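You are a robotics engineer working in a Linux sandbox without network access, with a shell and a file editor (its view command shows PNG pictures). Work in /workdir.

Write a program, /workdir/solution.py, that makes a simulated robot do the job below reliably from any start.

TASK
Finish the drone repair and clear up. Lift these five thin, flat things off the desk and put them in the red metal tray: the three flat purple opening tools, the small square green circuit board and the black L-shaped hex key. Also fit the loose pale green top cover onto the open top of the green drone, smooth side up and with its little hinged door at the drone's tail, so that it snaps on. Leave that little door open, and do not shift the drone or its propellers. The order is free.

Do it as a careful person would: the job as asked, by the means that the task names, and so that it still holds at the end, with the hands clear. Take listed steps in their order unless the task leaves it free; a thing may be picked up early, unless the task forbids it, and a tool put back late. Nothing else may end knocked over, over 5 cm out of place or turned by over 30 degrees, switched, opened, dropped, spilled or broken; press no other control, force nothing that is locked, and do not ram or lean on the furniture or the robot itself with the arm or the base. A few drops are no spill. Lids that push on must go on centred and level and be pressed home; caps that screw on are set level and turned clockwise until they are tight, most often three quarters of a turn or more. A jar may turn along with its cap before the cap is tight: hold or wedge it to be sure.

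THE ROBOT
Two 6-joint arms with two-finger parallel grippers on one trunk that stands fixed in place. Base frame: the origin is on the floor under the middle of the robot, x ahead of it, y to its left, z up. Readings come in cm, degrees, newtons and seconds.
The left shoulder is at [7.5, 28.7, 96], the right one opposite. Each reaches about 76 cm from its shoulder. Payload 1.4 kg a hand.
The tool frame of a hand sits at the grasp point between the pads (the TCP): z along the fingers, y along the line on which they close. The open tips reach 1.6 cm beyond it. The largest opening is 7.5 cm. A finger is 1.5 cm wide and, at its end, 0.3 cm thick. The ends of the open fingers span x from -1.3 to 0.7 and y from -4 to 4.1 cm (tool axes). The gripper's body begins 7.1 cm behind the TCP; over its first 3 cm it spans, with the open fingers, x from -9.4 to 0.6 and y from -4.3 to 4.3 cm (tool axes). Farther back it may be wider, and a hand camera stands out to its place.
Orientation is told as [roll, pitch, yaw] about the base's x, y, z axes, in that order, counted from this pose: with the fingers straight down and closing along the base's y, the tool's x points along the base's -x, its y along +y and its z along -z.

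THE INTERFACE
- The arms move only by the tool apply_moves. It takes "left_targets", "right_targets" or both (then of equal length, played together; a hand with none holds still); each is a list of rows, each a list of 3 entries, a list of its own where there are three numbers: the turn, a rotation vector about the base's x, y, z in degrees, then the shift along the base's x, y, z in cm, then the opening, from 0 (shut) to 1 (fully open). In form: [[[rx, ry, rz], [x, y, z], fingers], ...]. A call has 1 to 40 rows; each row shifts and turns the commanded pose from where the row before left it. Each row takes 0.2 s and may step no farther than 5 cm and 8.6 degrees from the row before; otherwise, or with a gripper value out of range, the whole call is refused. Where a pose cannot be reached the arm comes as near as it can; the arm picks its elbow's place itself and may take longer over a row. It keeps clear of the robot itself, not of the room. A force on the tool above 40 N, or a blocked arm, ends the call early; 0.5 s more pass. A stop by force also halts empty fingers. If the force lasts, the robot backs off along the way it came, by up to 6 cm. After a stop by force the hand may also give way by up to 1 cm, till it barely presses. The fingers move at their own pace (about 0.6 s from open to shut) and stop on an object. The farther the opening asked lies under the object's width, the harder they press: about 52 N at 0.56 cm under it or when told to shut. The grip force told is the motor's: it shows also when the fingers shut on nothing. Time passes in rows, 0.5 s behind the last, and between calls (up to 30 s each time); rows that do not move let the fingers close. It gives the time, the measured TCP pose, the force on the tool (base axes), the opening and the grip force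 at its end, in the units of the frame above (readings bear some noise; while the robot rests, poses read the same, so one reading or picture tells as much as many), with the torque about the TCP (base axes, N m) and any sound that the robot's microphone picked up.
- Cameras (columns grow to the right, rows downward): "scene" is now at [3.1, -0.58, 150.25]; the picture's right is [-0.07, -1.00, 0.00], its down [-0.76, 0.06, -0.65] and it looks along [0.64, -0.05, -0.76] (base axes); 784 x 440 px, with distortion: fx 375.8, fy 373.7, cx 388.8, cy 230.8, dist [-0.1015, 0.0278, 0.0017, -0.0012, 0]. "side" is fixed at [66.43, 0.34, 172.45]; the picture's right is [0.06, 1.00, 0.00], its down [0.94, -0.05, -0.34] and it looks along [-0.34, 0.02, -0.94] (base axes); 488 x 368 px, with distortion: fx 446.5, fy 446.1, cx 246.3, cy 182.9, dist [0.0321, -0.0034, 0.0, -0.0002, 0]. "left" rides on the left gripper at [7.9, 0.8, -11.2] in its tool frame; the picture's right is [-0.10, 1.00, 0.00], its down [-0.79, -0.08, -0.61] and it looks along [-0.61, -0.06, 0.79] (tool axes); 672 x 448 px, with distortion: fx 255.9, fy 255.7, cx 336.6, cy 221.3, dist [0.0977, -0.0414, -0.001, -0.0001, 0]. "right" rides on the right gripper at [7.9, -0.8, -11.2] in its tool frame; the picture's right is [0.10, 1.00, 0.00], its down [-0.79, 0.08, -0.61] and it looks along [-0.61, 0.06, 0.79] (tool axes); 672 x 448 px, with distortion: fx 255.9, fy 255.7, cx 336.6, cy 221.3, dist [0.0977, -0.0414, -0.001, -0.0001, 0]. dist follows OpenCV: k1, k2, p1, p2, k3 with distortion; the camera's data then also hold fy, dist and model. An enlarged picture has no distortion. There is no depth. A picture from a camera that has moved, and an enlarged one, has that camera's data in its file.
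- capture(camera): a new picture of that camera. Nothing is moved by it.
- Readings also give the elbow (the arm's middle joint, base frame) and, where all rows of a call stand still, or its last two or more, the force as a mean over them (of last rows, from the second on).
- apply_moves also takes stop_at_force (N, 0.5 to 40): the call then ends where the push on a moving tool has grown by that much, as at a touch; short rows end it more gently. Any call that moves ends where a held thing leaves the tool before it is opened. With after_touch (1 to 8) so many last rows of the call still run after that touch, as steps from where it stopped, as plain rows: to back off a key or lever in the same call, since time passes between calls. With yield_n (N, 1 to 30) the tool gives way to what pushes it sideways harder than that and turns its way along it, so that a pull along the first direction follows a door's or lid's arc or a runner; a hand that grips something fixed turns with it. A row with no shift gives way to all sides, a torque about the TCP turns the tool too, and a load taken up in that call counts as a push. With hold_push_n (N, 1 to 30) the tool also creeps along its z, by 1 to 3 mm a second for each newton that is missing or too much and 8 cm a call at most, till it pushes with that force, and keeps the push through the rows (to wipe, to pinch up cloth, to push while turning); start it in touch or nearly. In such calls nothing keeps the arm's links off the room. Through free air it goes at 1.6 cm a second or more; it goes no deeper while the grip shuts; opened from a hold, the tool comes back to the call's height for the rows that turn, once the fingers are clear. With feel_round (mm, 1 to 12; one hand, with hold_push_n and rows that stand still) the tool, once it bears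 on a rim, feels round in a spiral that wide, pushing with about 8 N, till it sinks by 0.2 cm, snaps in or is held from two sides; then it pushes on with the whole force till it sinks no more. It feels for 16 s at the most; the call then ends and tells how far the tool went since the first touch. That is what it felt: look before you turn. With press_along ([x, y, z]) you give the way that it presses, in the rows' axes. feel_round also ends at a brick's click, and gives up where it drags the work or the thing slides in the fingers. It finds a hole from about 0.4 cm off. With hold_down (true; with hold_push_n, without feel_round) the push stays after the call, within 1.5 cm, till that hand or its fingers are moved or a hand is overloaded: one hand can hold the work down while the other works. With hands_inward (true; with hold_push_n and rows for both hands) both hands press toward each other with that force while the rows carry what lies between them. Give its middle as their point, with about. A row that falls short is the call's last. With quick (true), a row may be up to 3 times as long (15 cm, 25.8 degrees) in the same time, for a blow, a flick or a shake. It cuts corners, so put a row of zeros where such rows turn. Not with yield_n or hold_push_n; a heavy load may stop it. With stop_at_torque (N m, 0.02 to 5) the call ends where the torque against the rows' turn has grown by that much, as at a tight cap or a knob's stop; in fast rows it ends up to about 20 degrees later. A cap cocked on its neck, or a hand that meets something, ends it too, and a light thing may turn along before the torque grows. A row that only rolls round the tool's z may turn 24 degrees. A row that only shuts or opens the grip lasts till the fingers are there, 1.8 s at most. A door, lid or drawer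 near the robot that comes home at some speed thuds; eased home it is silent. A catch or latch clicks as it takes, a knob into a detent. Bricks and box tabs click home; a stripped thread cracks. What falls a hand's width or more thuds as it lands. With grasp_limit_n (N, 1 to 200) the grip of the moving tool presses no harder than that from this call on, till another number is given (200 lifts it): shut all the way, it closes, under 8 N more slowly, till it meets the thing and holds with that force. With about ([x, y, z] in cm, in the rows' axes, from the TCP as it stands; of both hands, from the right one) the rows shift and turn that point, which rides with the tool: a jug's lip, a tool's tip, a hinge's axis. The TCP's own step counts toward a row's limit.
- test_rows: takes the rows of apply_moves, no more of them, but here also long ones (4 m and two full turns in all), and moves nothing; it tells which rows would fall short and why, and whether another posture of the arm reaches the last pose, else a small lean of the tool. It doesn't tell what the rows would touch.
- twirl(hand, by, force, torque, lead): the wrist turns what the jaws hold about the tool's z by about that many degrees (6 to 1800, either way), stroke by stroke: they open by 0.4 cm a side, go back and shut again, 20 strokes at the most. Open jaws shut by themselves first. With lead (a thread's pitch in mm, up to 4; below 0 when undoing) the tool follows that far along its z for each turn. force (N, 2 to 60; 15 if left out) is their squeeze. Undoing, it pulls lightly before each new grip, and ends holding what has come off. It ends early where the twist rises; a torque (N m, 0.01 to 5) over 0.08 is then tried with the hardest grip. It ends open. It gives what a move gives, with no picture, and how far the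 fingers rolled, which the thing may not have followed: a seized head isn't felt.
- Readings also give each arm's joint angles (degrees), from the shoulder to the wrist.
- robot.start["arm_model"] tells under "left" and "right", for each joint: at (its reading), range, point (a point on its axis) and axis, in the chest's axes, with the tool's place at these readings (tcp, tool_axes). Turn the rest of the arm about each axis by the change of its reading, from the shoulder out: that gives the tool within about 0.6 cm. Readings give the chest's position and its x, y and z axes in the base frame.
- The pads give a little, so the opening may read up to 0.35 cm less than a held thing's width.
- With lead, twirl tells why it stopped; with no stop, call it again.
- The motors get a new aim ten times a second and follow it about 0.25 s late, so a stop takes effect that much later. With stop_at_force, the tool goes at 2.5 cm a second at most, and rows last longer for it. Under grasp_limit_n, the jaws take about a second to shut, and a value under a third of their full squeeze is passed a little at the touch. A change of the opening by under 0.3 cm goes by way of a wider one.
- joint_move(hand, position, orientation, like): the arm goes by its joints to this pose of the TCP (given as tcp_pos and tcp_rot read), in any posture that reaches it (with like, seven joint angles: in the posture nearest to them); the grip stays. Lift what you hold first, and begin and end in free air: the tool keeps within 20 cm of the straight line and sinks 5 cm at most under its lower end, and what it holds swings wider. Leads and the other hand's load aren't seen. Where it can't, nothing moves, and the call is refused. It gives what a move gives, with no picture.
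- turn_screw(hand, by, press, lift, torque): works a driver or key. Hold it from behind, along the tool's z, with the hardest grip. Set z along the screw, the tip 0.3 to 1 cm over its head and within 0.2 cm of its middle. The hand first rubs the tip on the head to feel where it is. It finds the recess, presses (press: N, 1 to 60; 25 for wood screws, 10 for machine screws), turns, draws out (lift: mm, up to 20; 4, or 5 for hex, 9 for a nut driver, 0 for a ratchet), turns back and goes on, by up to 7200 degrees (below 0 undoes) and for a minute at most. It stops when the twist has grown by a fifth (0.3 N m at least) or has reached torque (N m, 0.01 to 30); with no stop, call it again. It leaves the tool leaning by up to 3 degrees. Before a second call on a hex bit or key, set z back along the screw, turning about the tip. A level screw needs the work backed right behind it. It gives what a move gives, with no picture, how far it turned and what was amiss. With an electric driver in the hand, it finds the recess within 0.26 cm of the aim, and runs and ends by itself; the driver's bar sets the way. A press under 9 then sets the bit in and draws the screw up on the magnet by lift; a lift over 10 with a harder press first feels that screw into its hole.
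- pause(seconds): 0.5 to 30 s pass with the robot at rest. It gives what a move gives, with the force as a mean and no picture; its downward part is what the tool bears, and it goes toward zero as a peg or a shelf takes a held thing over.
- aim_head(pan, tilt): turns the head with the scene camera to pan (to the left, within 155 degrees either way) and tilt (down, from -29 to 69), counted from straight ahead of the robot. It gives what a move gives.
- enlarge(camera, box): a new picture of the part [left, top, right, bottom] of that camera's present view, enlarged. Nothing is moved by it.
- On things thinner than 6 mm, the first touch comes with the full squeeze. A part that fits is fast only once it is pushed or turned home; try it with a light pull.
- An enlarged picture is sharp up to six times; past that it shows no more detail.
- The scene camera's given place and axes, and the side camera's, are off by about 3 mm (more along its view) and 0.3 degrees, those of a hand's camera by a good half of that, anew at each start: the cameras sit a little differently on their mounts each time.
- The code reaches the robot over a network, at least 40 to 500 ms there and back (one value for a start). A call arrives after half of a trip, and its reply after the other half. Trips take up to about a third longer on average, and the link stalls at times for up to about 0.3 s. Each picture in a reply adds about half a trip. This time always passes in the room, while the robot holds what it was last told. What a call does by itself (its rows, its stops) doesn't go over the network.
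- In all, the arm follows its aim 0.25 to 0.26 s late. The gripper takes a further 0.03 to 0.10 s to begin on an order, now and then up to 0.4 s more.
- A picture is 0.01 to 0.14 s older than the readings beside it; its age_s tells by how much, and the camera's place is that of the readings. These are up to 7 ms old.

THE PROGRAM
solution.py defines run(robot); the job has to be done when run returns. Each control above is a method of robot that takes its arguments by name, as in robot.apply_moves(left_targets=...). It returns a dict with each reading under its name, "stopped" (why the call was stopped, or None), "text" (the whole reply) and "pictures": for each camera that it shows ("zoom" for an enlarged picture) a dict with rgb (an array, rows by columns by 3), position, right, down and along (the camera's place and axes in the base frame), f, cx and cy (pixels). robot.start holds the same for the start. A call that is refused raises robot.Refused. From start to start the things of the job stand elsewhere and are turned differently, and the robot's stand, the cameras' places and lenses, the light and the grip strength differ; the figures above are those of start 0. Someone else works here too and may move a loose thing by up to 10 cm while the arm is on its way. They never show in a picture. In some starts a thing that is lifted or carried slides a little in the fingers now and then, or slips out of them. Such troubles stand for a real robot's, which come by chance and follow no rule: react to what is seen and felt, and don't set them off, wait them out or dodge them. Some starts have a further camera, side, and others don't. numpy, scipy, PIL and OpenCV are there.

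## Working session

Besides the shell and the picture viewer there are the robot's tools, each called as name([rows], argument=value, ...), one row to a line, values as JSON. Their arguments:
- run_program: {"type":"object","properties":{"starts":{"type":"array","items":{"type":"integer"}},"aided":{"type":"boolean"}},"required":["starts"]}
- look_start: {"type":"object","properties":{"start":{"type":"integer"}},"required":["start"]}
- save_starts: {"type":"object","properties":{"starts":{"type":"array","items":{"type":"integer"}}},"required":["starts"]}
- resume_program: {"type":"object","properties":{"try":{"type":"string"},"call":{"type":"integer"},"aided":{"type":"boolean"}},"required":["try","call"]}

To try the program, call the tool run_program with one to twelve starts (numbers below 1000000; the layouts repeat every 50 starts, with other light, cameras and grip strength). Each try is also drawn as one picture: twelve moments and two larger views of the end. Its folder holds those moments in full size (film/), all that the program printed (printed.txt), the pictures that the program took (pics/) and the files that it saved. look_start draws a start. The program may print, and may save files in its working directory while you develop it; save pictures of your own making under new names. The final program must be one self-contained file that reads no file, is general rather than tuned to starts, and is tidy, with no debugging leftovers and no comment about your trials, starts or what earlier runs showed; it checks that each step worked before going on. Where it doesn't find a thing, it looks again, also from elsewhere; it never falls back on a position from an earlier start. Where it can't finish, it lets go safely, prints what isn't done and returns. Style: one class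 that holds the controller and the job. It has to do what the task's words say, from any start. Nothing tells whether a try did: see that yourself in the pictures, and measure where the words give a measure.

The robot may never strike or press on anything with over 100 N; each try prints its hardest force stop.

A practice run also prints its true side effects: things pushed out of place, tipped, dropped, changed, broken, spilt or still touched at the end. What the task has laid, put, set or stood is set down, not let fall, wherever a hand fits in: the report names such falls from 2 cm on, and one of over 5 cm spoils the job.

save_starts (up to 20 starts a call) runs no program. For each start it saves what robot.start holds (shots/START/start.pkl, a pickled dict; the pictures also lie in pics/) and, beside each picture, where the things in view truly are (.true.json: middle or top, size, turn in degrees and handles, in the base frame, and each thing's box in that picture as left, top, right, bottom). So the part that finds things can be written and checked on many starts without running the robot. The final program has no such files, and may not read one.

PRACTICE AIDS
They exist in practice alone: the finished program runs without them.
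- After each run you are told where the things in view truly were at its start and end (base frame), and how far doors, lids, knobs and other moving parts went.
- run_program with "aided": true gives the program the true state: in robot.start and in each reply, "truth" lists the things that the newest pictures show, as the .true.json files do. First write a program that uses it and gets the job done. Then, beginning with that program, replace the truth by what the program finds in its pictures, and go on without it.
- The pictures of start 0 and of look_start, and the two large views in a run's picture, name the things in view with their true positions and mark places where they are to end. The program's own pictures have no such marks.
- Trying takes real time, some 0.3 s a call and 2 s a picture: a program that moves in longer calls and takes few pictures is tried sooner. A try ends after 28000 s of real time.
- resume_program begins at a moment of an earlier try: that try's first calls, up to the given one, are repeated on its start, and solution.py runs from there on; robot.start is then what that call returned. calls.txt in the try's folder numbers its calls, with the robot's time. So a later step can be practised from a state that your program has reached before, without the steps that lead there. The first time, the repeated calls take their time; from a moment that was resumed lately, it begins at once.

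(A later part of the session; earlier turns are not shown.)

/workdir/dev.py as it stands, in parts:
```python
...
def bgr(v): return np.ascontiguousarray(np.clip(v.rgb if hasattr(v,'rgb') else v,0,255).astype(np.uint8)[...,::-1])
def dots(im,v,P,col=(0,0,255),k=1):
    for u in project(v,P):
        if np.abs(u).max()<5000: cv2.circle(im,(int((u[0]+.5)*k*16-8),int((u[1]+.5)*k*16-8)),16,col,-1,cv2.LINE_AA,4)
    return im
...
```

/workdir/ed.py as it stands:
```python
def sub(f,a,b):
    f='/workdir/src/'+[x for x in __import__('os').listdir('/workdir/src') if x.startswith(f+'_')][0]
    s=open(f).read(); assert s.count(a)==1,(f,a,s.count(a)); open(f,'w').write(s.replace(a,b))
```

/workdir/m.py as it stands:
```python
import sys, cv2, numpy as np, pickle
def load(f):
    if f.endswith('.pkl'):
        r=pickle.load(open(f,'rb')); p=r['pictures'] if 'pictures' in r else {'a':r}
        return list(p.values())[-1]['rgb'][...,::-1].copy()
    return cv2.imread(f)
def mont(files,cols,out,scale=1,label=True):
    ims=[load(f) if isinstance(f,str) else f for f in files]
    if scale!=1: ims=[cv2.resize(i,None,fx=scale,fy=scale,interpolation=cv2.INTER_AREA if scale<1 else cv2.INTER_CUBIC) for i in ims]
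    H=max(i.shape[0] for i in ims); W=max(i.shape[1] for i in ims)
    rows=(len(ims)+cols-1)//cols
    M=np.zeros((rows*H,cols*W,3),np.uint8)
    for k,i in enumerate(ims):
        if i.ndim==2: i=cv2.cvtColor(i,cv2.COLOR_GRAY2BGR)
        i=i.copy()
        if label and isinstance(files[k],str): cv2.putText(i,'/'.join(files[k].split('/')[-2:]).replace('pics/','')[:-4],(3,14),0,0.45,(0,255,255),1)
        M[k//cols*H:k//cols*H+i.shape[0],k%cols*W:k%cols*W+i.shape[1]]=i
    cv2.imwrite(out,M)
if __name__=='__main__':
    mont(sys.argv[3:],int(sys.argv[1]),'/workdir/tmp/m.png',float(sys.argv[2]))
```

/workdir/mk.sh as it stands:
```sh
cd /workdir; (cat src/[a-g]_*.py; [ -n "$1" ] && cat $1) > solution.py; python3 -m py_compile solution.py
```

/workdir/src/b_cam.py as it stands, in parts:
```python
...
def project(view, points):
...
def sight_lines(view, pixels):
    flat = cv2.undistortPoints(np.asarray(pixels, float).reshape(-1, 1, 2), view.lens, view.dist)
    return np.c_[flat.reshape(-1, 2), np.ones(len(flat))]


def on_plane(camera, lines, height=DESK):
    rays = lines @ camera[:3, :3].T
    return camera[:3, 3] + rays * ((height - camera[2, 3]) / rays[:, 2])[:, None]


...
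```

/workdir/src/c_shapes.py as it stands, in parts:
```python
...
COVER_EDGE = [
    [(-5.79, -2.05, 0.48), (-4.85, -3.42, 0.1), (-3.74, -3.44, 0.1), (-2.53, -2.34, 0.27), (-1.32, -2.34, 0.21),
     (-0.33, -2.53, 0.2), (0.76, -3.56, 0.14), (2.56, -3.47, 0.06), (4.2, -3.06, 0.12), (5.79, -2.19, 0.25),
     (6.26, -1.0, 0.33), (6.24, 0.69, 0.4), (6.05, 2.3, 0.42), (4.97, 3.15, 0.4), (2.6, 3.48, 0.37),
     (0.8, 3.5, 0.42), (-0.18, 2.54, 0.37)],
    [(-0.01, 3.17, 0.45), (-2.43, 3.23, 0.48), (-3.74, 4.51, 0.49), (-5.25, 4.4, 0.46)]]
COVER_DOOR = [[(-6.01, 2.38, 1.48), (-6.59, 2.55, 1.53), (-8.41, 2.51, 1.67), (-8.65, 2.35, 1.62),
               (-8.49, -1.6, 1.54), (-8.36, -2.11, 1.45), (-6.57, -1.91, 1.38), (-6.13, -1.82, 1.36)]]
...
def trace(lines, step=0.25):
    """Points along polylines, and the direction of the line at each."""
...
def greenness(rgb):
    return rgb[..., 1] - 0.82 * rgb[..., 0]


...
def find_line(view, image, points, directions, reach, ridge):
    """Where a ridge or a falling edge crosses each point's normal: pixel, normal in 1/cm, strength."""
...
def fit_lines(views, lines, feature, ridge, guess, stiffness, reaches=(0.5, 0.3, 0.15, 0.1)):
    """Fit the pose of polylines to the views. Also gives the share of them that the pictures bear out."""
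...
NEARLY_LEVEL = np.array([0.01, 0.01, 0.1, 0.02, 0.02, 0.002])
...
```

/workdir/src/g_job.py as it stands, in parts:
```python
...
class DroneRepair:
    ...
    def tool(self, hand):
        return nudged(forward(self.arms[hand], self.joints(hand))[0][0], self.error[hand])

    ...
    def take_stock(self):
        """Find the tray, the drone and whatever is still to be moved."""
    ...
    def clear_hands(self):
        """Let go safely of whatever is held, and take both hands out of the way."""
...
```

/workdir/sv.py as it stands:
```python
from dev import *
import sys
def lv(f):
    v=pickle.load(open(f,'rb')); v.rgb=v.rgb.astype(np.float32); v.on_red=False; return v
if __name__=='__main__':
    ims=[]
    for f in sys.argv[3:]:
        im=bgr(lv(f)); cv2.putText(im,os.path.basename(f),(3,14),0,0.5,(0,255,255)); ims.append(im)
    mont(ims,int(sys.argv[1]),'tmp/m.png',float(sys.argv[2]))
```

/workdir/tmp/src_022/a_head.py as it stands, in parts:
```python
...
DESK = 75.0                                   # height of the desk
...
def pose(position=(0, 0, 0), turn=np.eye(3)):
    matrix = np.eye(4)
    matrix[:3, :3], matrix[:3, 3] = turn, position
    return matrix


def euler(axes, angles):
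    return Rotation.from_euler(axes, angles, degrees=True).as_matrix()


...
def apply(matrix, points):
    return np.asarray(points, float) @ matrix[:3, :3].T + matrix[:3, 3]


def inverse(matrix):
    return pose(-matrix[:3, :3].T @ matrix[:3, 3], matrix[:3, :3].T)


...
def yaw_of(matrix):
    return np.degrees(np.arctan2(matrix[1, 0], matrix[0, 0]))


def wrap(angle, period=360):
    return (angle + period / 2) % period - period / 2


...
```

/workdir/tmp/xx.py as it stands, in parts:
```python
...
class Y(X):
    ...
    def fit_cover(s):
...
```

```bash
cd /workdir; cat > x15.py <<'EOF'

class Y(X):
    ref=None
    def truth(s,cam='left'):
        T={t['name']:t for t in s.robot.capture(camera=cam)['truth']}
        if 'camera drone' in T: s.D=T['camera drone']
        return T
    def rel(s,msg,place,first=False):
        T=s.truth()
        try: p=np.array([apply(inverse(place),T[n]['centre']) for n in('drone top cover','battery door')])
        except KeyError: print(msg,'not seen'); return
        if first: s.ref=p; print(msg,'ref',p.ravel().round(2)); return
        print(msg,(p-s.ref).ravel().round(2),'yaw %.1f'%wrap(T['drone top cover']['yaw']-yaw_of(place),90))
    def tr(s,msg):
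        T=s.truth(); R=euler('z',s.D['yaw']+90); o=[]
        for n,ref in(('drone top cover',(0.80,0.49,79.0)),('battery door',(-6.17,0.05,79.5))):
            if n in T: o.append(np.round((np.array(T[n]['centre'])-(*s.D['centre'][:2],0))@R-ref,2))
        print(msg,s.snapped,*o,s.D['centre'][:2])
    def spot(s,h,n):
        r=super().spot(h,n); high=s.tool(h)[2,3]>DESK+5
        s.last=('spot %s'%high,s.loose[n].copy(),high)
        if high: s.rel('high',s.loose[n],True); s.high=s.loose[n].copy()
        else: s.rel('low',s.loose[n])
        return r
    def check_hold(s):
        v=super().check_hold(); s.rel('hold',s.tool(s.held.hand)@s.held.hold)
        if not hasattr(s,'did'): s.did=1; s.rel('  vs high',s.high)
        return v
    def release(s):
        s.tr('before'); super().release(); s.tr('released')
def run(robot):
    s=Y(robot); s.take_stock()
    try: s.fit_cover()
    except RuntimeError as e: print('Setback',e)
    s.tr('end')
    s.clear_hands()
EOF
cat xdbg.py x15.py > tmp/xx.py; sh mk.sh tmp/xx.py; cat shots/3/*scene*.true.json | python3 -c "
import json,sys
d=json.load(sys.stdin); d=d if isinstance(d,list) else d.get('things',d)
for t in d:
    if any(k in t['name'] for k in('cover','door','drone')): print(t)"
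```

```text
cat: 'shots/3/*scene*.true.json': No such file or directory
Traceback (most recent call last):
  File "<string>", line 3, in <module>
    d=json.load(sys.stdin); d=d if isinstance(d,list) else d.get('things',d)
json.decoder.JSONDecodeError: Expecting value: line 1 column 1 (char 0)
```

run_program(starts=[3,19], aided=true)

```text
start 3: the program ran to its end; ended at 151 s after 92 calls; force stops 0; side effects: none; picture: runs/029_start3/film.png
truly, at the start (base frame, cm): hex key middle [35.1, -22.3, 75.2], turned 62.0 degrees; red battery tray top [41.5, -2.8, 75.2], turned 90.0 degrees; wide opening wedge middle [38.7, -11.0, 75.2], turned 90.0 degrees; pry tool middle [45.9, -13.9, 75.2], turned -85.0 degrees; steel case opener middle [48.7, -24.5, 75.2], turned -115.0 degrees; spare motor board middle [45.6, -31.7, 75.1], turned -141.0 degrees; camera drone middle [42.0, 10.8, 77.1], turned -106.0 degrees; rear right second propeller blade middle [30.6, 1.0, 78.2], turned to -0.2 degrees (shut 0.0, open 360.0); rear right motor middle [31.7, 4.1, 77.5], turned to 0.5 degrees (shut 0.0, open 360.0); rear right first propeller blade middle [34.3, 3.6, 78.1], turned to 4.3 degrees (shut 0.0, open 360.0); rear right drone arm middle [33.4, 5.8, 76.6], turned to 0.0 degrees (shut 0.0, open 100.0); chipped propeller blade middle [34.0, 19.4, 78.0], turned to -0.0 degrees (shut 0.0, open 360.0); rear left first propeller blade middle [36.0, 19.1, 77.9], turned to 0.2 degrees (shut 0.0, open 360.0); front right motor middle [44.1, 1.4, 79.7], turned to 0.1 degrees (shut 0.0, open 360.0); front right second propeller blade middle [43.8, -1.7, 80.3], turned to -0.3 degrees (shut 0.0, open 360.0); front right drone arm middle [43.9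, 2.9, 78.3], turned to 0.0 degrees (shut 0.0, open 100.0)
truly, at the end (base frame, cm): hex key middle [35.1, -22.3, 75.2], turned 62.0 degrees; red battery tray top [41.5, -2.8, 75.2], turned 90.0 degrees; wide opening wedge middle [38.7, -11.0, 75.2], turned 90.0 degrees; pry tool middle [45.9, -13.9, 75.2], turned -85.0 degrees; steel case opener middle [48.7, -24.5, 75.2], turned -115.0 degrees; spare motor board middle [45.6, -31.7, 75.1], turned -141.0 degrees; camera drone middle [42.0, 10.8, 77.1], turned -106.0 degrees; chipped propeller blade middle [34.0, 19.4, 78.0], turned to -0.1 degrees (shut 0.0, open 360.0); rear left first propeller blade middle [35.9, 19.1, 77.9], turned to 0.2 degrees (shut 0.0, open 360.0); rear left drone arm middle [36.6, 19.6, 76.5], turned to 0.0 degrees (shut 0.0, open 100.0); battery door middle [36.0, 12.6, 79.5], turned to 0.1 degrees (shut 75.0, open 0.0); front left first propeller blade middle [46.6, 17.1, 80.0], turned to 0.0 degrees (shut 0.0, open 360.0); screw of the front left first propeller blade middle [48.6, 18.9, 80.1], turned -109.0 degrees; front left second propeller blade middle [46.2, 16.3, 80.2], turned to 0.2 degrees (shut 0.0, open 360.0); front left motor middle [48.3, 18.6, 79.5], turned to -0.0 degrees (shut 0.0, open 360.0); screw of the front left second propeller blade middle [48.5, 18.0, 80.2], turned -109.0 degrees
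truly, parts that move: rear right second propeller blade turns from 0 (shut) to 360 (open) degrees: -0.2 at the start, -0.2 to -0.2 on the way, -0.2 at the end; rear right motor turns from 0 (shut) to 360 (open) degrees: 0.5 at the start, 0.5 to 0.5 on the way, 0.5 at the end; rear right first propeller blade turns from 0 (shut) to 360 (open) degrees: 4.3 at the start, 4.3 to 4.3 on the way, 4.3 at the end; rear right drone arm turns from 0 (shut) to 100 (open) degrees: 0 at the start, 0 to 0 on the way, 0 at the end; chipped propeller blade turns from 0 (shut) to 360 (open) degrees: -0 at the start, -0.1 to -0 on the way, -0.1 at the end; rear left first propeller blade turns from 0 (shut) to 360 (open) degrees: 0.2 at the start, 0.2 to 0.2 on the way, 0.2 at the end; front right motor turns from 0 (shut) to 360 (open) degrees: 0.1 at the start, 0.1 to 0.1 on the way, 0.1 at the end; front right second propeller blade turns from 0 (shut) to 360 (open) degrees: -0.3 at the start, -0.3 to -0.3 on the way, -0.3 at the end
high ref [ 0.34  0.07  0.63 -6.56 -0.01  1.57]
low [ 0.12  0.01 -0.11  0.15 -0.06  0.06] yaw -1.5
hold [ 0.09  0.12 -0.21  0.03  0.16 -0.18] yaw -1.3
  vs high [-0.4  -0.09  0.1  -0.5   0.02 -0.2 ] yaw -1.9
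hold [ 0.11  0.09 -0.39  0.1   0.05 -0.03] yaw -0.8
hold [-0.65 -0.15 -0.38 -0.59 -0.22 -0.  ] yaw -1.7
hold [-0.56 -0.19 -0.17 -0.64 -0.18 -0.13] yaw -1.5
before False [-0.11  0.02  0.2 ] [-0.12  0.12  0.5 ] [42.0, 10.8]
released False [-0.11  0.02  0.  ] [-0.09  0.03  0.3 ] [42.0, 10.8]
end True [-0.09 -0.08  0.  ] [-0.09  0.03  0.  ] [42.0, 10.8]

start 19: the program ran to its end; ended at 126 s after 75 calls; force stops 0; side effects: none; picture: runs/029_start19/film.png
truly, at the start (base frame, cm): hex key middle [35.9, -27.7, 75.2], turned -4.0 degrees; red battery tray top [44.5, -3.8, 75.2], turned 13.0 degrees; wide opening wedge middle [36.7, -17.2, 75.2], turned 132.0 degrees; pry tool middle [45.8, -19.2, 75.2], turned 13.0 degrees; steel case opener middle [32.6, -35.5, 75.2], turned 38.0 degrees; spare motor board middle [48.4, -27.2, 75.1], turned -90.0 degrees; camera drone middle [45.5, 11.5, 77.0], turned -94.0 degrees; rear right second propeller blade middle [36.4, -0.5, 78.0], turned to -0.1 degrees (shut 0.0, open 360.0); rear right motor middle [36.8, 2.8, 77.4], turned to 0.3 degrees (shut 0.0, open 360.0); rear right first propeller blade middle [39.5, 2.8, 78.0], turned to 4.8 degrees (shut 0.0, open 360.0); rear right drone arm middle [38.2, 4.8, 76.5], turned to 0.0 degrees (shut 0.0, open 100.0); chipped propeller blade middle [35.9, 18.2, 78.1], turned to -0.0 degrees (shut 0.0, open 360.0); rear left first propeller blade middle [37.9, 18.3, 78.0], turned to 0.0 degrees (shut 0.0, open 360.0); red battery tray middle [44.5, -3.8, 76.7], turned 13.0 degrees; front right motor middle [49.5, 2.7, 79.5], turned to 0.0 degrees (shut 0.0, open 360.0); front right second propeller blade middle [49.9, -0.5, 80.1], turned to -0.0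 degrees (shut 0.0, open 360.0)
truly, at the end (base frame, cm): hex key middle [35.9, -27.7, 75.2], turned -4.0 degrees; red battery tray top [44.5, -3.8, 75.2], turned 13.0 degrees; wide opening wedge middle [36.7, -17.2, 75.2], turned 132.0 degrees; pry tool middle [45.8, -19.2, 75.2], turned 13.0 degrees; steel case opener middle [32.6, -35.5, 75.2], turned 38.0 degrees; spare motor board middle [48.4, -27.2, 75.1], turned -90.0 degrees; camera drone middle [45.5, 11.5, 77.0], turned -94.0 degrees; rear left motor middle [37.3, 21.0, 77.4], turned to 0.0 degrees (shut 0.0, open 360.0); chipped propeller blade middle [35.9, 18.2, 78.1], turned to 0.0 degrees (shut 0.0, open 360.0); rear left first propeller blade middle [37.9, 18.3, 78.0], turned to 0.0 degrees (shut 0.0, open 360.0); rear left drone arm middle [38.5, 19.0, 76.5], turned to 0.0 degrees (shut 0.0, open 100.0); battery door middle [39.3, 12.0, 79.5], turned to 0.1 degrees (shut 75.0, open 0.0); screw of the front left first propeller blade middle [50.4, 20.8, 80.1], turned -101.0 degrees; front left first propeller blade middle [48.7, 18.7, 80.0], turned to 0.2 degrees (shut 0.0, open 360.0); front left motor middle [50.2, 20.3, 79.5], turned to -3.8 degrees (shut 0.0, open 360.0); screw of the front left second propeller blade middle [50.5, 19.8, 80.3], turned -101.0 degrees
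truly, parts that move: rear right second propeller blade turns from 0 (shut) to 360 (open) degrees: -0.1 at the start, -0.1 to -0.1 on the way, -0.1 at the end; rear right motor turns from 0 (shut) to 360 (open) degrees: 0.3 at the start, 0.3 to 0.3 on the way, 0.3 at the end; rear right first propeller blade turns from 0 (shut) to 360 (open) degrees: 4.8 at the start, 4.8 to 4.8 on the way, 4.8 at the end; rear right drone arm turns from 0 (shut) to 100 (open) degrees: 0 at the start, 0 to 0 on the way, 0 at the end; chipped propeller blade turns from 0 (shut) to 360 (open) degrees: -0 at the start, -0 to -0 on the way, 0 at the end; rear left first propeller blade turns from 0 (shut) to 360 (open) degrees: 0 at the start, 0 to 0 on the way, 0 at the end; front right motor turns from 0 (shut) to 360 (open) degrees: 0 at the start, 0 to 0 on the way, 0 at the end; front right second propeller blade turns from 0 (shut) to 360 (open) degrees: -0 at the start, -0 to -0 on the way, -0 at the end
high ref [-0.02  0.06  0.67 -6.93 -0.01  1.59]
low [ 0.14  0.01 -0.14  0.16 -0.06  0.03] yaw -1.6
hold [ 0.16  0.05 -0.15 -0.    0.09 -0.15] yaw -1.6
  vs high [-0.2  -0.09  0.1  -0.4   0.02 -0.3 ] yaw -2.0
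hold [ 0.12  0.01 -0.39  0.02  0.02 -0.02] yaw -1.5
hold [-0.41  0.12 -0.37 -0.45  0.05  0.05] yaw -1.4
hold [-0.41  0.08 -0.18 -0.52  0.01 -0.05] yaw -1.3
before False [0.26 0.09 0.2 ] [0.24 0.14 0.5 ] [45.5, 11.5]
released False [ 0.27 -0.01 -0.1 ] [0.34 0.14 0.3 ] [45.5, 11.5]
end True [-0.03 -0.04  0.  ] [-0.05  0.02  0.  ] [45.5, 11.5]
```

```bash
cd /workdir; cat t22.py; cat dev.py; grep -E "cover|seated|down" runs/029_start19/log.txt | cut -c1-120
```

```text
# looks with tray and drone drawn where they are believed to be: t22.py cols scale run n...
from sv import *
import sys
ims=[]
for n in sys.argv[4:]:
    v=lv(f'runs/{sys.argv[3]}/l{int(n):02d}.v'); im=bgr(255*(v.rgb/255).clip(0,1)**0.8)
    dots(im,v,apply(v.tray,trace(TRAY_RIM,0.6)[0]),(255,255,0)); dots(im,v,apply(v.drone,trace(DRONE_RIM+DRONE_ARMS+DRONE_BLADES,0.6)[0]),(0,0,255))
    if v.held: dots(im,v,apply(v.tool@v.held['hold'],THINGS[v.held['name']].body),(0,255,255))
    cv2.putText(im,n,(3,24),0,0.9,(0,255,255),2); ims.append(im)
mont(ims,int(sys.argv[1]),'tmp/m.png',float(sys.argv[2]))
import glob,pickle,os,time
for f in sorted(glob.glob('/workdir/src/[a-f]_*.py')): exec(compile(open(f).read(),f,'exec'))
from m import mont
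def ldv(f):
    r=pickle.load(open(f,'rb')); v=make_view(list(r['pictures'].values())[-1]); v.state=r.get('state'); return v
def chart_of(d):
    c=make_chart([ldv(f) for f in sorted(glob.glob(d+'/map_*.pkl'))]); return c
def truth_of(d): return pickle.load(open(d+'/truth.pkl','rb'))
def bgr(v): return np.ascontiguousarray(np.clip(v.rgb if hasattr(v,'rgb') else v,0,255).astype(np.uint8)[...,::-1])
def dots(im,v,P,col=(0,0,255),k=1):
    for u in project(v,P):
        if np.abs(u).max()<5000: cv2.circle(im,(int((u[0]+.5)*k*16-8),int((u[1]+.5)*k*16-8)),16,col,-1,cv2.LINE_AA,4)
    return im
np.set_printoptions(precision=2,suppress=True,linewidth=170)
   8 L00 stock cover 0.79 [42.37 25.42 74.99 | -0.0 -0.1 -87.6]
  39 L02 plan cover left 42.71 26.89 75.22 h-88 t30 s0 op7.2 cost 2.4/6.4 -> 45.42 12.16 78.44 h-1 t32 s-1
  45 L03 spot cover 0.94 [42.34 25.37 74.93 | -0.6 -0.2 -88.0]
  54 L04 spot cover 0.69 [42.32 25.50 75.07 | -1.6 -1.6 -88.4]
  62 L04 touch cover [42.60 27.78 76.41 | -179.8 29.9 92.2]
  64 L04 shut cover 5.27 [42.65 27.76 76.42 | -179.7 30.3 92.4]
  64 L05 hold cover 0.70 [-0.16 -0.20 -0.10 | -1.4 -3.0 -0.7]
  68 L06 hold cover 0.75 [0.03 0.01 0.25 | -0.3 -3.1 0.1]
  76 L07 hold cover 0.64 [-0.03 -0.08 0.09 | 0.3 -0.9 -0.7]
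  82 L08 hold cover 0.71 [-0.01 0.01 -0.24 | -0.3 3.1 0.3]
  96 L09 seated 0.65 False [0.24 0.04 0.10 | -1.3 1.2 0.4]
 107 L09 down False [-0.09  0.07 -0.36]
 108 L09 down False [ 0.01  0.08 -0.46]
 109 L09 down False [ 0.04  0.1  -0.54]
 110 L09 down False [ 0.06  0.05 -0.65]
 111 L09 down False [-0.04 -0.06  0.02]
 112 L09 down False [-0.05 -0.08 -0.  ]
 113 L09 down False [-0.08 -0.14 -0.02]
 114 L09 down True [-0.33 -0.11  0.  ]
 117 L10 seated 0.80 True [-0.10 0.01 -0.05 | 0.0 0.3 0.1]
 117 L11 seated 0.78 True [-0.08 0.01 0.00 | -0.3 -0.2 0.3]
```

```bash
cd /workdir; cat > t35.py <<'EOF'
# cover edges as believed in the hand: t35.py cols scale run n...
from sv import *
import sys
ims=[]
for n in sys.argv[4:]:
    v=lv(f'runs/{sys.argv[3]}/l{int(n):02d}.v'); k=2
    im=cv2.resize(bgr(255*(v.rgb/255).clip(0,1)**0.8),None,fx=k,fy=k,interpolation=cv2.INTER_CUBIC)
    g=v.tool@v.held['hold'] if v.held else v.loose['cover']
    P,sc=fit_cover([v],g,NEARLY_LEVEL)
    dots(im,v,apply(P,trace(COVER_EDGE+COVER_DOOR,0.25)[0]),(0,0,255),k)
    cv2.putText(im,n,(3,24),0,0.9,(0,255,255),2); ims.append(im[150:,200:1150])
mont(ims,int(sys.argv[1]),'tmp/m.png',float(sys.argv[2]))
EOF
python3 t35.py 2 0.8 029_start19 3 5 6 8
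```

```text
(no output)
```

View /workdir/tmp/m.png

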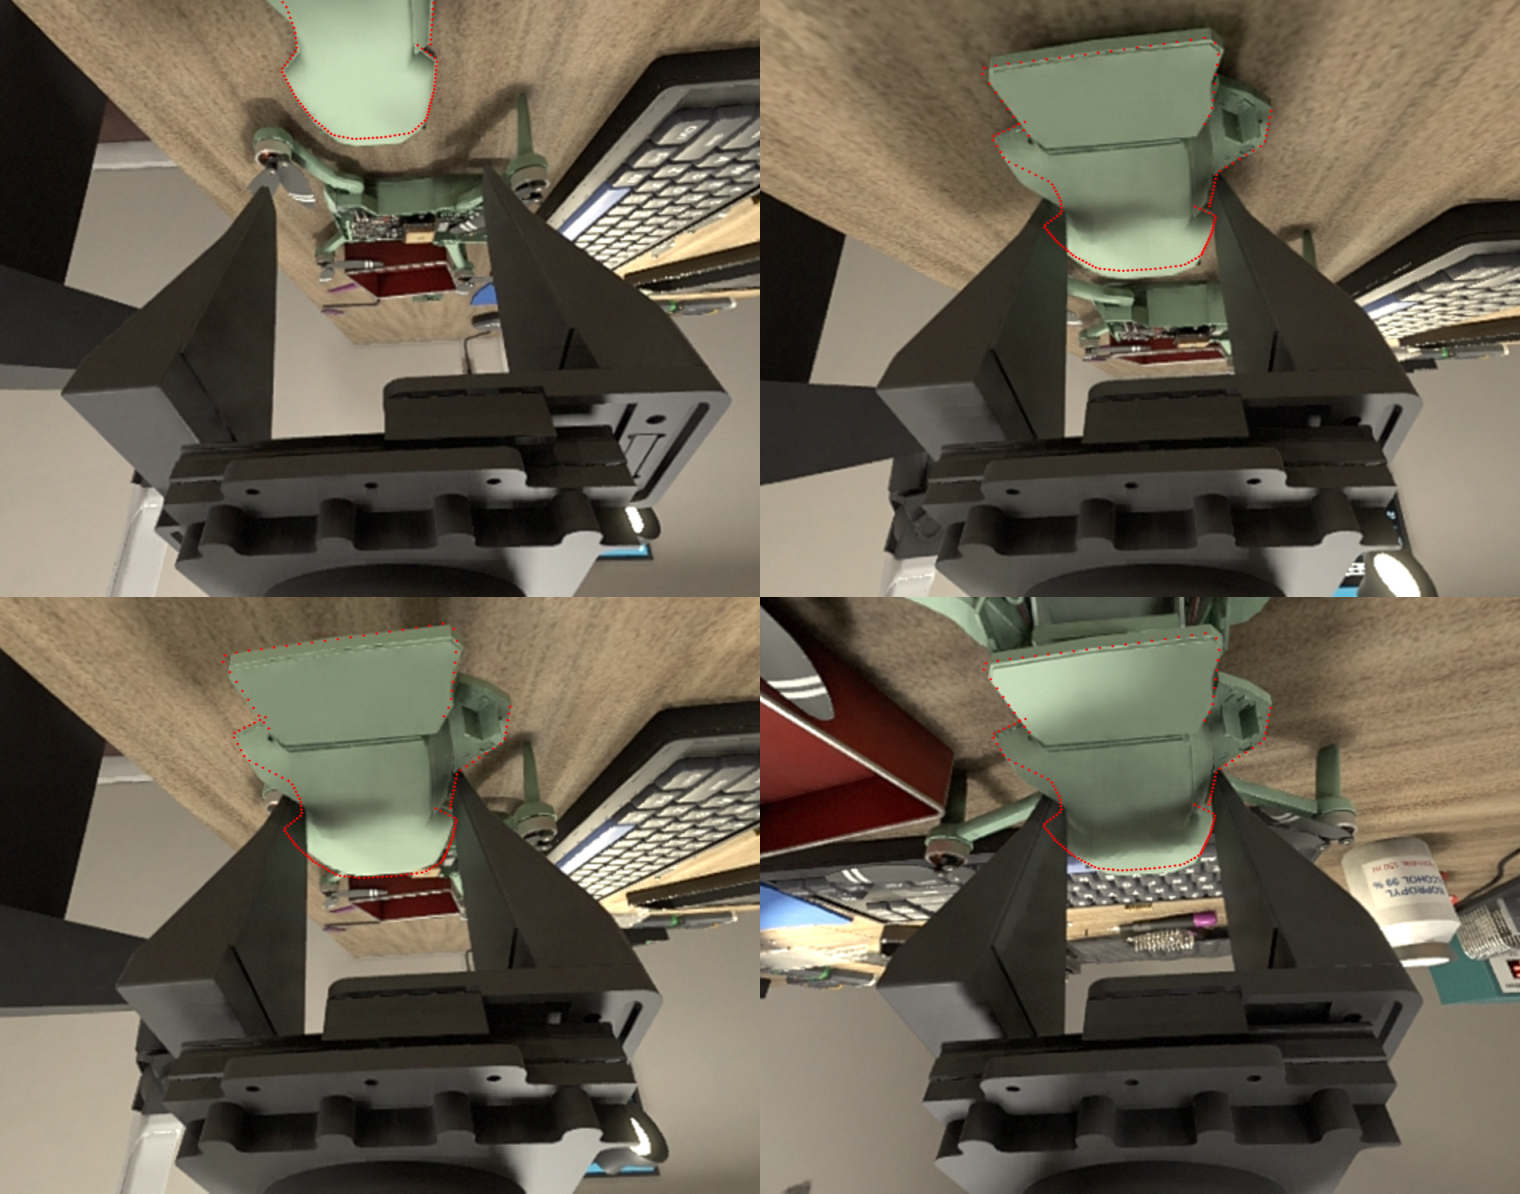

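```bash
cd /workdir; cat > t36.py <<'EOF'
from sv import *
import sys
ims=[]
for a in sys.argv[1:]:
    r,n=a.split(':'); v=lv(f'runs/{r}/l{int(n):02d}.v'); k=4
    im=cv2.resize(bgr(255*(v.rgb/255).clip(0,1)**0.8),None,fx=k,fy=k,interpolation=cv2.INTER_CUBIC)
    P=v.loose['cover']
    print(apply(inverse(P),v.pose[:3,3]))
    dots(im,v,apply(P,trace(COVER_EDGE+COVER_DOOR,0.25)[0]),(0,0,255),k)
    u=(project(v,apply(P,trace(COVER_EDGE+COVER_DOOR)[0]))*k).astype(int); c=(u.min(0)+u.max(0))//2
    y=max(0,c[1]-380); ims.append(im[y:y+760,c[0]-380:c[0]+380])
mont(ims,2,'tmp/m.png',1)
EOF
python3 t36.py 029_start19:4 028_start17:7 028_start9:7 025_start12:42
```

```text
[-14.71   1.21   9.76]
[-14.68   0.92   9.46]
[-14.68   0.96   9.3 ]
[-14.77   1.07   9.48]
```

View /workdir/tmp/m.png

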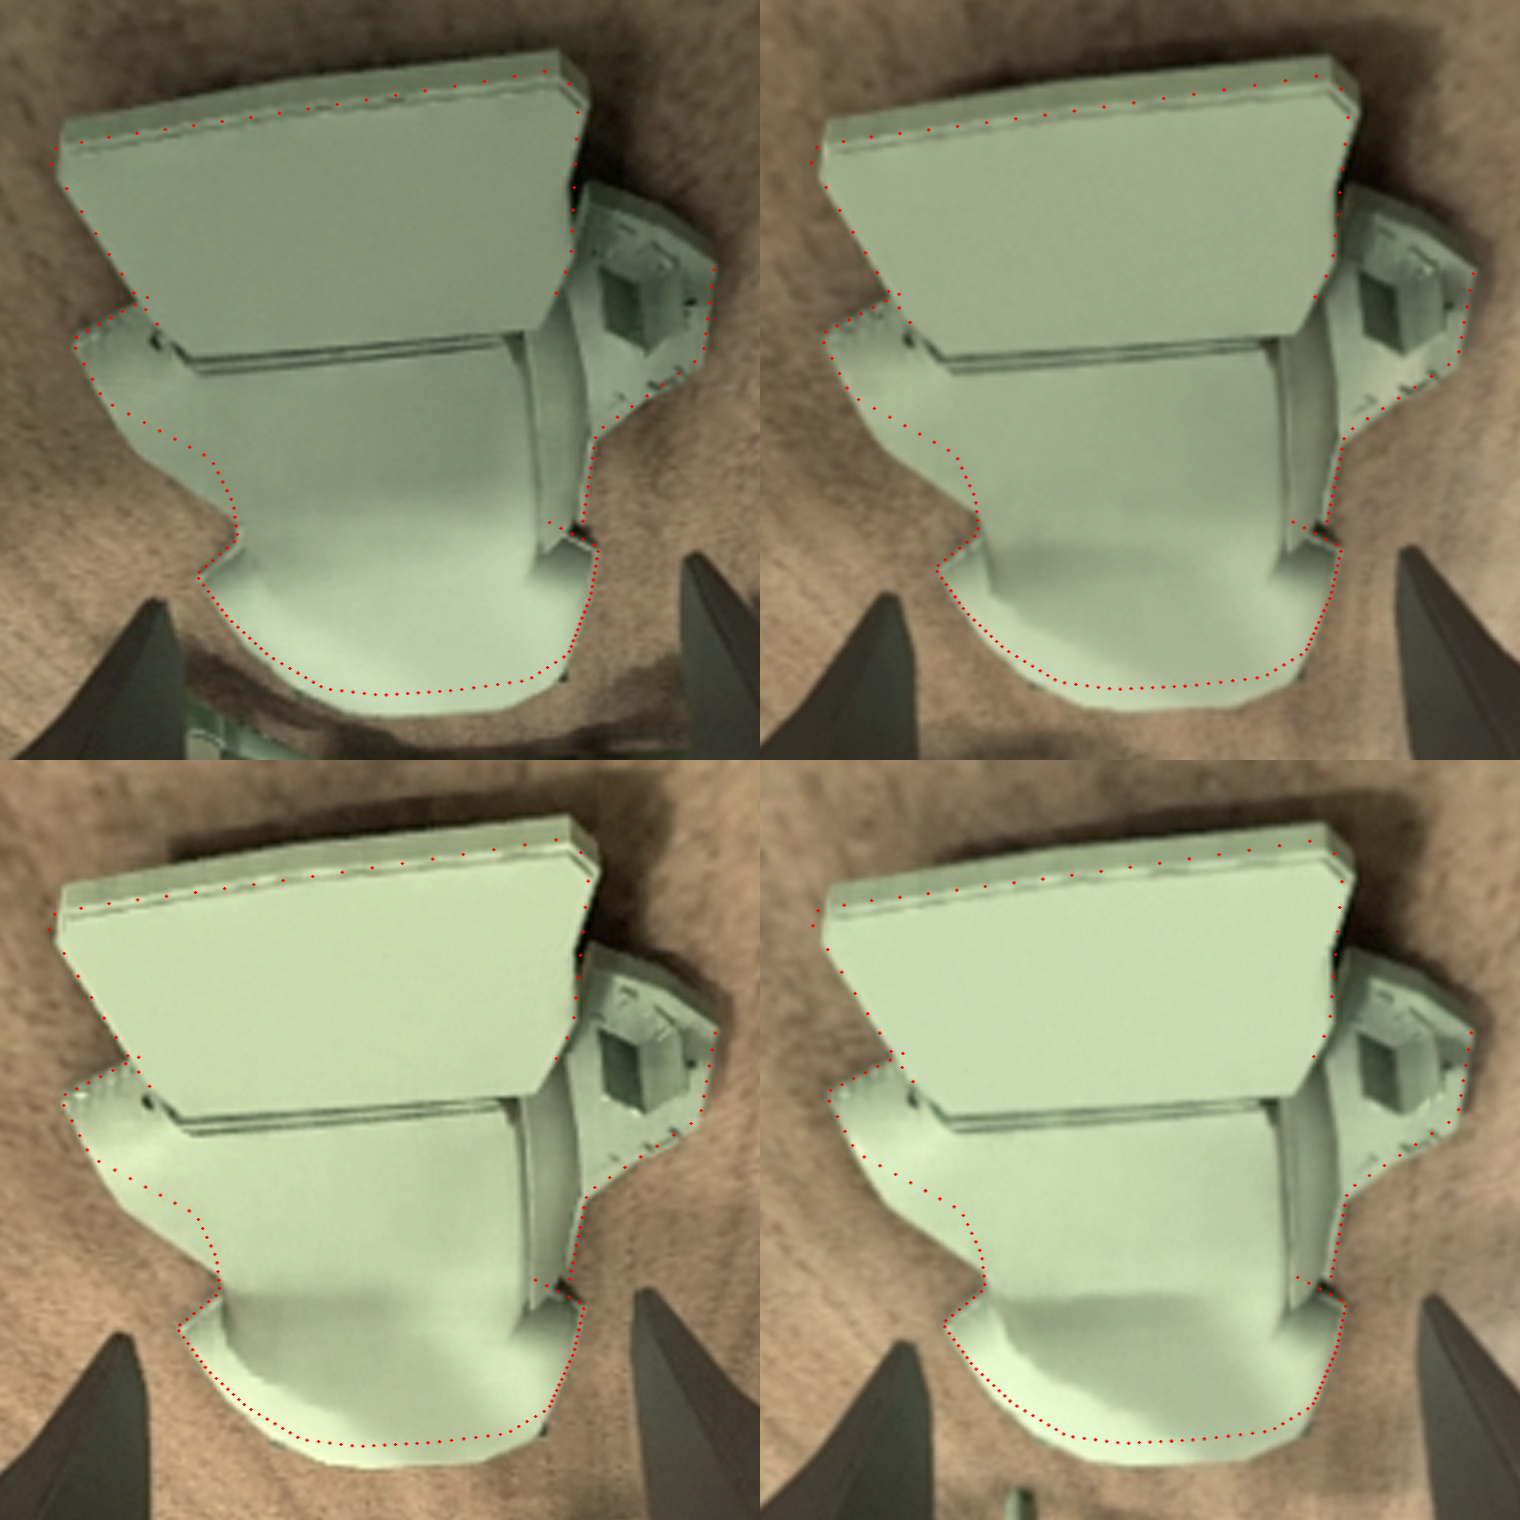

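```bash
cd /workdir; cat > t37.py <<'EOF'
# build the outline of the cover as seen low from the tail
from sv import *
import glob
V=[]
for d in sorted(glob.glob('runs/02[2-9]*')):
    try: L=open(d+'/log.txt').read().splitlines()
    except: continue
    for l in L:
        if ' spot cover' in l:
            n=int(l.split()[1][1:]); f=f'{d}/l{n:02d}.v'
            if not os.path.exists(f): continue
            v=lv(f)
            if 'cover' not in v.loose: continue
            c=apply(inverse(v.loose['cover']),v.pose[:3,3])
            if c[0]<-13 and 8<c[2]<10.5 and v.loose['cover'][2,3]<76: V.append((v,v.loose['cover'])); print(d,n,c)
pickle.dump(V,open('tmp/lowviews.pkl','wb'))
v=lv('runs/028_start17/l07.v'); P=v.loose['cover']; k=4
u=(project(v,apply(P,trace(COVER_EDGE+COVER_DOOR)[0]))*k).astype(int); c=(u.min(0)+u.max(0))//2; y=max(0,c[1]-380); o=np.array([c[0]-380-760,y])
def bp(px,z):
    r=sight_lines(v,[(np.array(px)+o+.5)/k-.5]); return tuple(float(x) for x in on_plane(inverse(P)@v.pose,r,z)[0].round(2))
A=[((892,293),.48),((823,342),.15),((882,446),.6),((977,513),.6),((978,533),.3),((936,570),.14),((975,640),.4),((1030,683),.6),((1092,709),1.0),((1230,708),1.0),((1297,678),.7),((1322,635),.5),((1338,590),.4),((1343,550),.42),((1326,530),.4)]
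B=[((1326,520),.45),((1343,440),.48),((1458,368),.49),((1476,273),.46),((1435,225),.3),((1355,185),.3)]
C=[((1338,175),1.55),((1360,115),1.6),((1360,92),1.4),((1330,57),1.35),((1060,82),1.3),((828,122),1.25),((820,178),1.5),((890,290),1.38)]
print([[bp(*p) for p in S] for S in (A,B,C)])
EOF
python3 t37.py
```

```text
runs/022_start12 49 [-14.63   1.2    9.51]
runs/022_start4 44 [-14.57   1.13   9.5 ]
runs/023_start12 63 [-14.58   1.08   9.3 ]
runs/023_start17 43 [-14.81   1.16   9.53]
runs/023_start17 60 [-14.68   1.04   9.53]
runs/023_start19 40 [-14.78   0.92   9.71]
runs/023_start21 39 [-14.86   0.98   8.97]
runs/025_start12 42 [-14.77   1.07   9.48]
runs/025_start16 43 [-14.78   0.92   9.33]
runs/025_start17 35 [-14.74   1.01   9.51]
runs/025_start19 41 [-14.82   1.15   9.72]
runs/025_start3 42 [-14.75   1.19   9.5 ]
runs/025_start9 40 [-14.75   1.03   9.48]
runs/027_start17 7 [-14.76   0.95   9.18]
runs/027_start3 4 [-14.8    1.02   9.62]
runs/027_start9 7 [-14.67   1.18   9.78]
runs/028_start17 7 [-14.68   0.92   9.46]
runs/028_start19 4 [-14.69   1.15   9.63]
runs/028_start67 7 [-14.74   1.04   9.45]
runs/028_start9 7 [-14.68   0.96   9.3 ]
runs/029_start19 4 [-14.71   1.21   9.76]
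runs/029_start3 4 [-14.77   1.12   9.56]
[[(-5.77, -2.21, 0.48), (-4.77, -3.4, 0.15), (-3.27, -3.15, 0.6), (-1.49, -2.27, 0.6), (-0.47, -2.5, 0.3), (0.84, -3.55, 0.14), (3.15, -3.41, 0.4), (4.96, -2.67, 0.6), (5.71, -1.46, 1.0), (6.29, 1.53, 1.0), (5.63, 2.99, 0.7), (4.03, 3.42, 0.5), (2.38, 3.59, 0.4), (0.9, 3.54, 0.42), (0.24, 3.2, 0.4)], [(-0.15, 3.16, 0.45), (-2.27, 3.22, 0.48), (-3.55, 4.56, 0.49), (-5.12, 4.45, 0.46), (-5.72, 3.9, 0.3), (-6.38, 2.95, 0.3)], [(-7.64, 2.51, 1.55), (-8.24, 2.63, 1.6), (-8.28, 2.64, 1.4), (-8.58, 2.37, 1.35), (-8.61, 0.15, 1.3), (-8.43, -1.88, 1.25), (-8.12, -2.06, 1.5), (-6.7, -1.9, 1.38)]]
```

```bash
cd /workdir; python3 - <<'EOF'
from ed import sub
sub('c','''TRAY_HALF =''','''COVER_FROM_TAIL = [                           # its silhouette as seen from low behind
    [(-5.77, -2.21, 0.48), (-4.77, -3.4, 0.15), (-3.27, -3.15, 0.6), (-1.49, -2.27, 0.6), (-0.47, -2.5, 0.3), (0.84, -3.55, 0.14), (3.15, -3.41, 0.4), (4.96, -2.67, 0.6), (5.71, -1.46, 1.0), (6.29, 1.53, 1.0), (5.63, 2.99, 0.7), (4.03, 3.42, 0.5), (2.38, 3.59, 0.4), (0.9, 3.54, 0.42), (0.24, 3.2, 0.4)], [(-0.15, 3.16, 0.45), (-2.27, 3.22, 0.48), (-3.55, 4.56, 0.49), (-5.12, 4.45, 0.46), (-5.72, 3.9, 0.3), (-6.38, 2.95, 0.3)], [(-7.64, 2.51, 1.55), (-8.24, 2.63, 1.6), (-8.58, 2.37, 1.35), (-8.61, 0.15, 1.3), (-8.43, -1.88, 1.25), (-8.12, -2.06, 1.5), (-6.7, -1.9, 1.38)]]
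TRAY_HALF =''')
sub('c','guess, stiffness, reaches=(0.5, 0.3, 0.15, 0.1)):','guess, stiffness, reaches=(0.5, 0.3, 0.15, 0.1), all_round=True):')
sub('c','shown = (ridge | (facing > -0.35))','shown = (all_round | (facing > -0.35))')
sub('c','''    return fit_lines(views, COVER_EDGE + COVER_DOOR, greenness, False, guess, stiffness, **more)''','''    ahead, side, up = apply(inverse(guess), views[0].pose[:3, 3])
    from_tail = -ahead > max(1.3 * up, 3 * abs(side))
    lines = COVER_FROM_TAIL if from_tail else COVER_EDGE + COVER_DOOR
    return fit_lines(views, lines, greenness, False, guess, stiffness, all_round=from_tail, **more)''')
EOF
cat > t38.py <<'EOF'
from sv import *
V=pickle.load(open('tmp/lowviews.pkl','rb'))
L=[np.array(l,float) for l in COVER_FROM_TAIL]
eye=np.array([-14.7,1.05,9.5])
def build(x):
    out=[];i=0
    for l in L:
        r=l-eye; r/=np.linalg.norm(r,axis=1,keepdims=True); a=np.cross(r,(0,0,1)); a/=np.linalg.norm(a,axis=1,keepdims=True); b=np.cross(r,a)
        d=x[i:i+2*len(l)].reshape(-1,2); i+=2*len(l); out.append(l+d[:,:1]*a+d[:,1:]*b)
    return out
sh=np.array([.2,.35,.5,.65,.8])
def pts(ls):
    P=[];D=[]
    for l in ls:
        for a,b in zip(l,l[1:]):
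            for s in sh: P.append(a+s*(b-a)); D.append((b-a)/np.linalg.norm(b-a))
    return np.array(P),np.array(D)
for it in range(3):
    P,D=pts(L); F=[]
    for v,T in V:
        im=np.where(v.hidden,np.float32('nan'),greenness(v.rgb)); px,nr,st=find_line(v,im,apply(T,P),D@T[:3,:3].T,0.2,False); F.append((v,T,px,nr,st>3))
    def res(x):
        P,_=pts(build(x)); return np.r_[np.concatenate([np.sum((project(v,apply(T,P))-px)*nr,1)[u] for v,T,px,nr,u in F]),0.5*x]
    f=least_squares(res,np.zeros(2*sum(map(len,L))),loss='soft_l1',f_scale=0.03); L=build(f.x); print(f.fun.std(),np.abs(f.x).max())
out=[[tuple(float(c) for c in p.round(2)) for p in l] for l in L]; print(out)
COVER_FROM_TAIL[:]=out
def pp(T): return ' '.join('%5.2f'%x for x in T[:3,3])+' | '+' '.join('%4.1f'%x for x in Rotation.from_matrix(T[:3,:3]).as_euler('xyz',degrees=True))
for v,T in V:
    P,s=fit_cover([v],T,NEARLY_LEVEL); print('%.2f'%s,pp(inverse(T)@P))
pickle.dump(out,open('tmp/tail.pkl','wb'))
EOF
python3 t38.py
```

```text
0.03410497150299058 0.23056056328016813
0.03487022558131174 0.17653633738311528
0.03506892110730279 0.39268511173450593
[[(-5.75, -2.14, 0.47), (-4.84, -3.45, 0.1), (-3.29, -3.22, 0.6), (-1.47, -2.28, 0.63), (-0.47, -2.48, 0.3), (0.83, -3.59, 0.14), (3.17, -3.28, 0.38), (4.96, -2.66, 0.59), (5.73, -1.42, 1.04), (6.28, 1.61, 0.97), (5.66, 2.91, 0.74), (4.06, 3.24, 0.52), (2.38, 3.48, 0.37), (0.9, 3.54, 0.42), (0.28, 3.08, 0.44)], [(-0.15, 3.16, 0.44), (-2.3, 3.24, 0.44), (-3.51, 4.53, 0.53), (-5.15, 4.45, 0.43), (-5.79, 3.34, 0.05), (-6.43, 3.0, 0.26)], [(-7.66, 2.53, 1.53), (-8.24, 2.62, 1.59), (-8.59, 2.3, 1.33), (-8.62, 0.15, 1.29), (-8.45, -1.89, 1.24), (-8.12, -2.08, 1.51), (-6.69, -1.93, 1.4)]]
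0.99  0.13  0.01 -0.01 | -0.6  0.3 -0.1
0.97  0.13  0.01 -0.05 | -0.5  0.4 -0.1
0.97  0.12  0.00 -0.03 | -0.5  0.4 -0.1
0.96  0.01 -0.00 -0.01 |  0.0 -0.1 -0.0
0.98 -0.01  0.00  0.00 | -0.1  0.0 -0.0
0.99 -0.00  0.01 -0.01 |  0.1 -0.0  0.0
0.94  0.01 -0.00  0.02 | -0.0 -0.4 -0.0
0.96  0.01 -0.00  0.01 | -0.0 -0.1 -0.1
0.98  0.02 -0.00 -0.02 |  0.2  0.0 -0.1
0.97  0.00  0.00  0.00 |  0.1  0.0 -0.0
0.96 -0.02  0.00  0.01 |  0.1 -0.1  0.1
0.96 -0.03  0.00  0.01 | -0.1  0.1  0.0
0.97  0.01 -0.00 -0.02 |  0.2  0.0  0.0
0.97 -0.00  0.00  0.02 |  0.1 -0.2  0.0
0.98 -0.01 -0.00 -0.01 |  0.1  0.1 -0.0
0.99  0.10  0.01 -0.06 | -0.6  0.7 -0.1
0.97  0.01  0.01 -0.01 |  0.1 -0.0  0.0
0.97 -0.00  0.00 -0.01 |  0.1  0.0 -0.0
0.98  0.01 -0.01 -0.00 |  0.1 -0.0 -0.1
0.97 -0.00  0.00 -0.01 |  0.1 -0.1  0.0
0.97 -0.01  0.00  0.01 |  0.0 -0.1  0.0
0.98 -0.03 -0.00  0.00 |  0.1  0.1 -0.1
```

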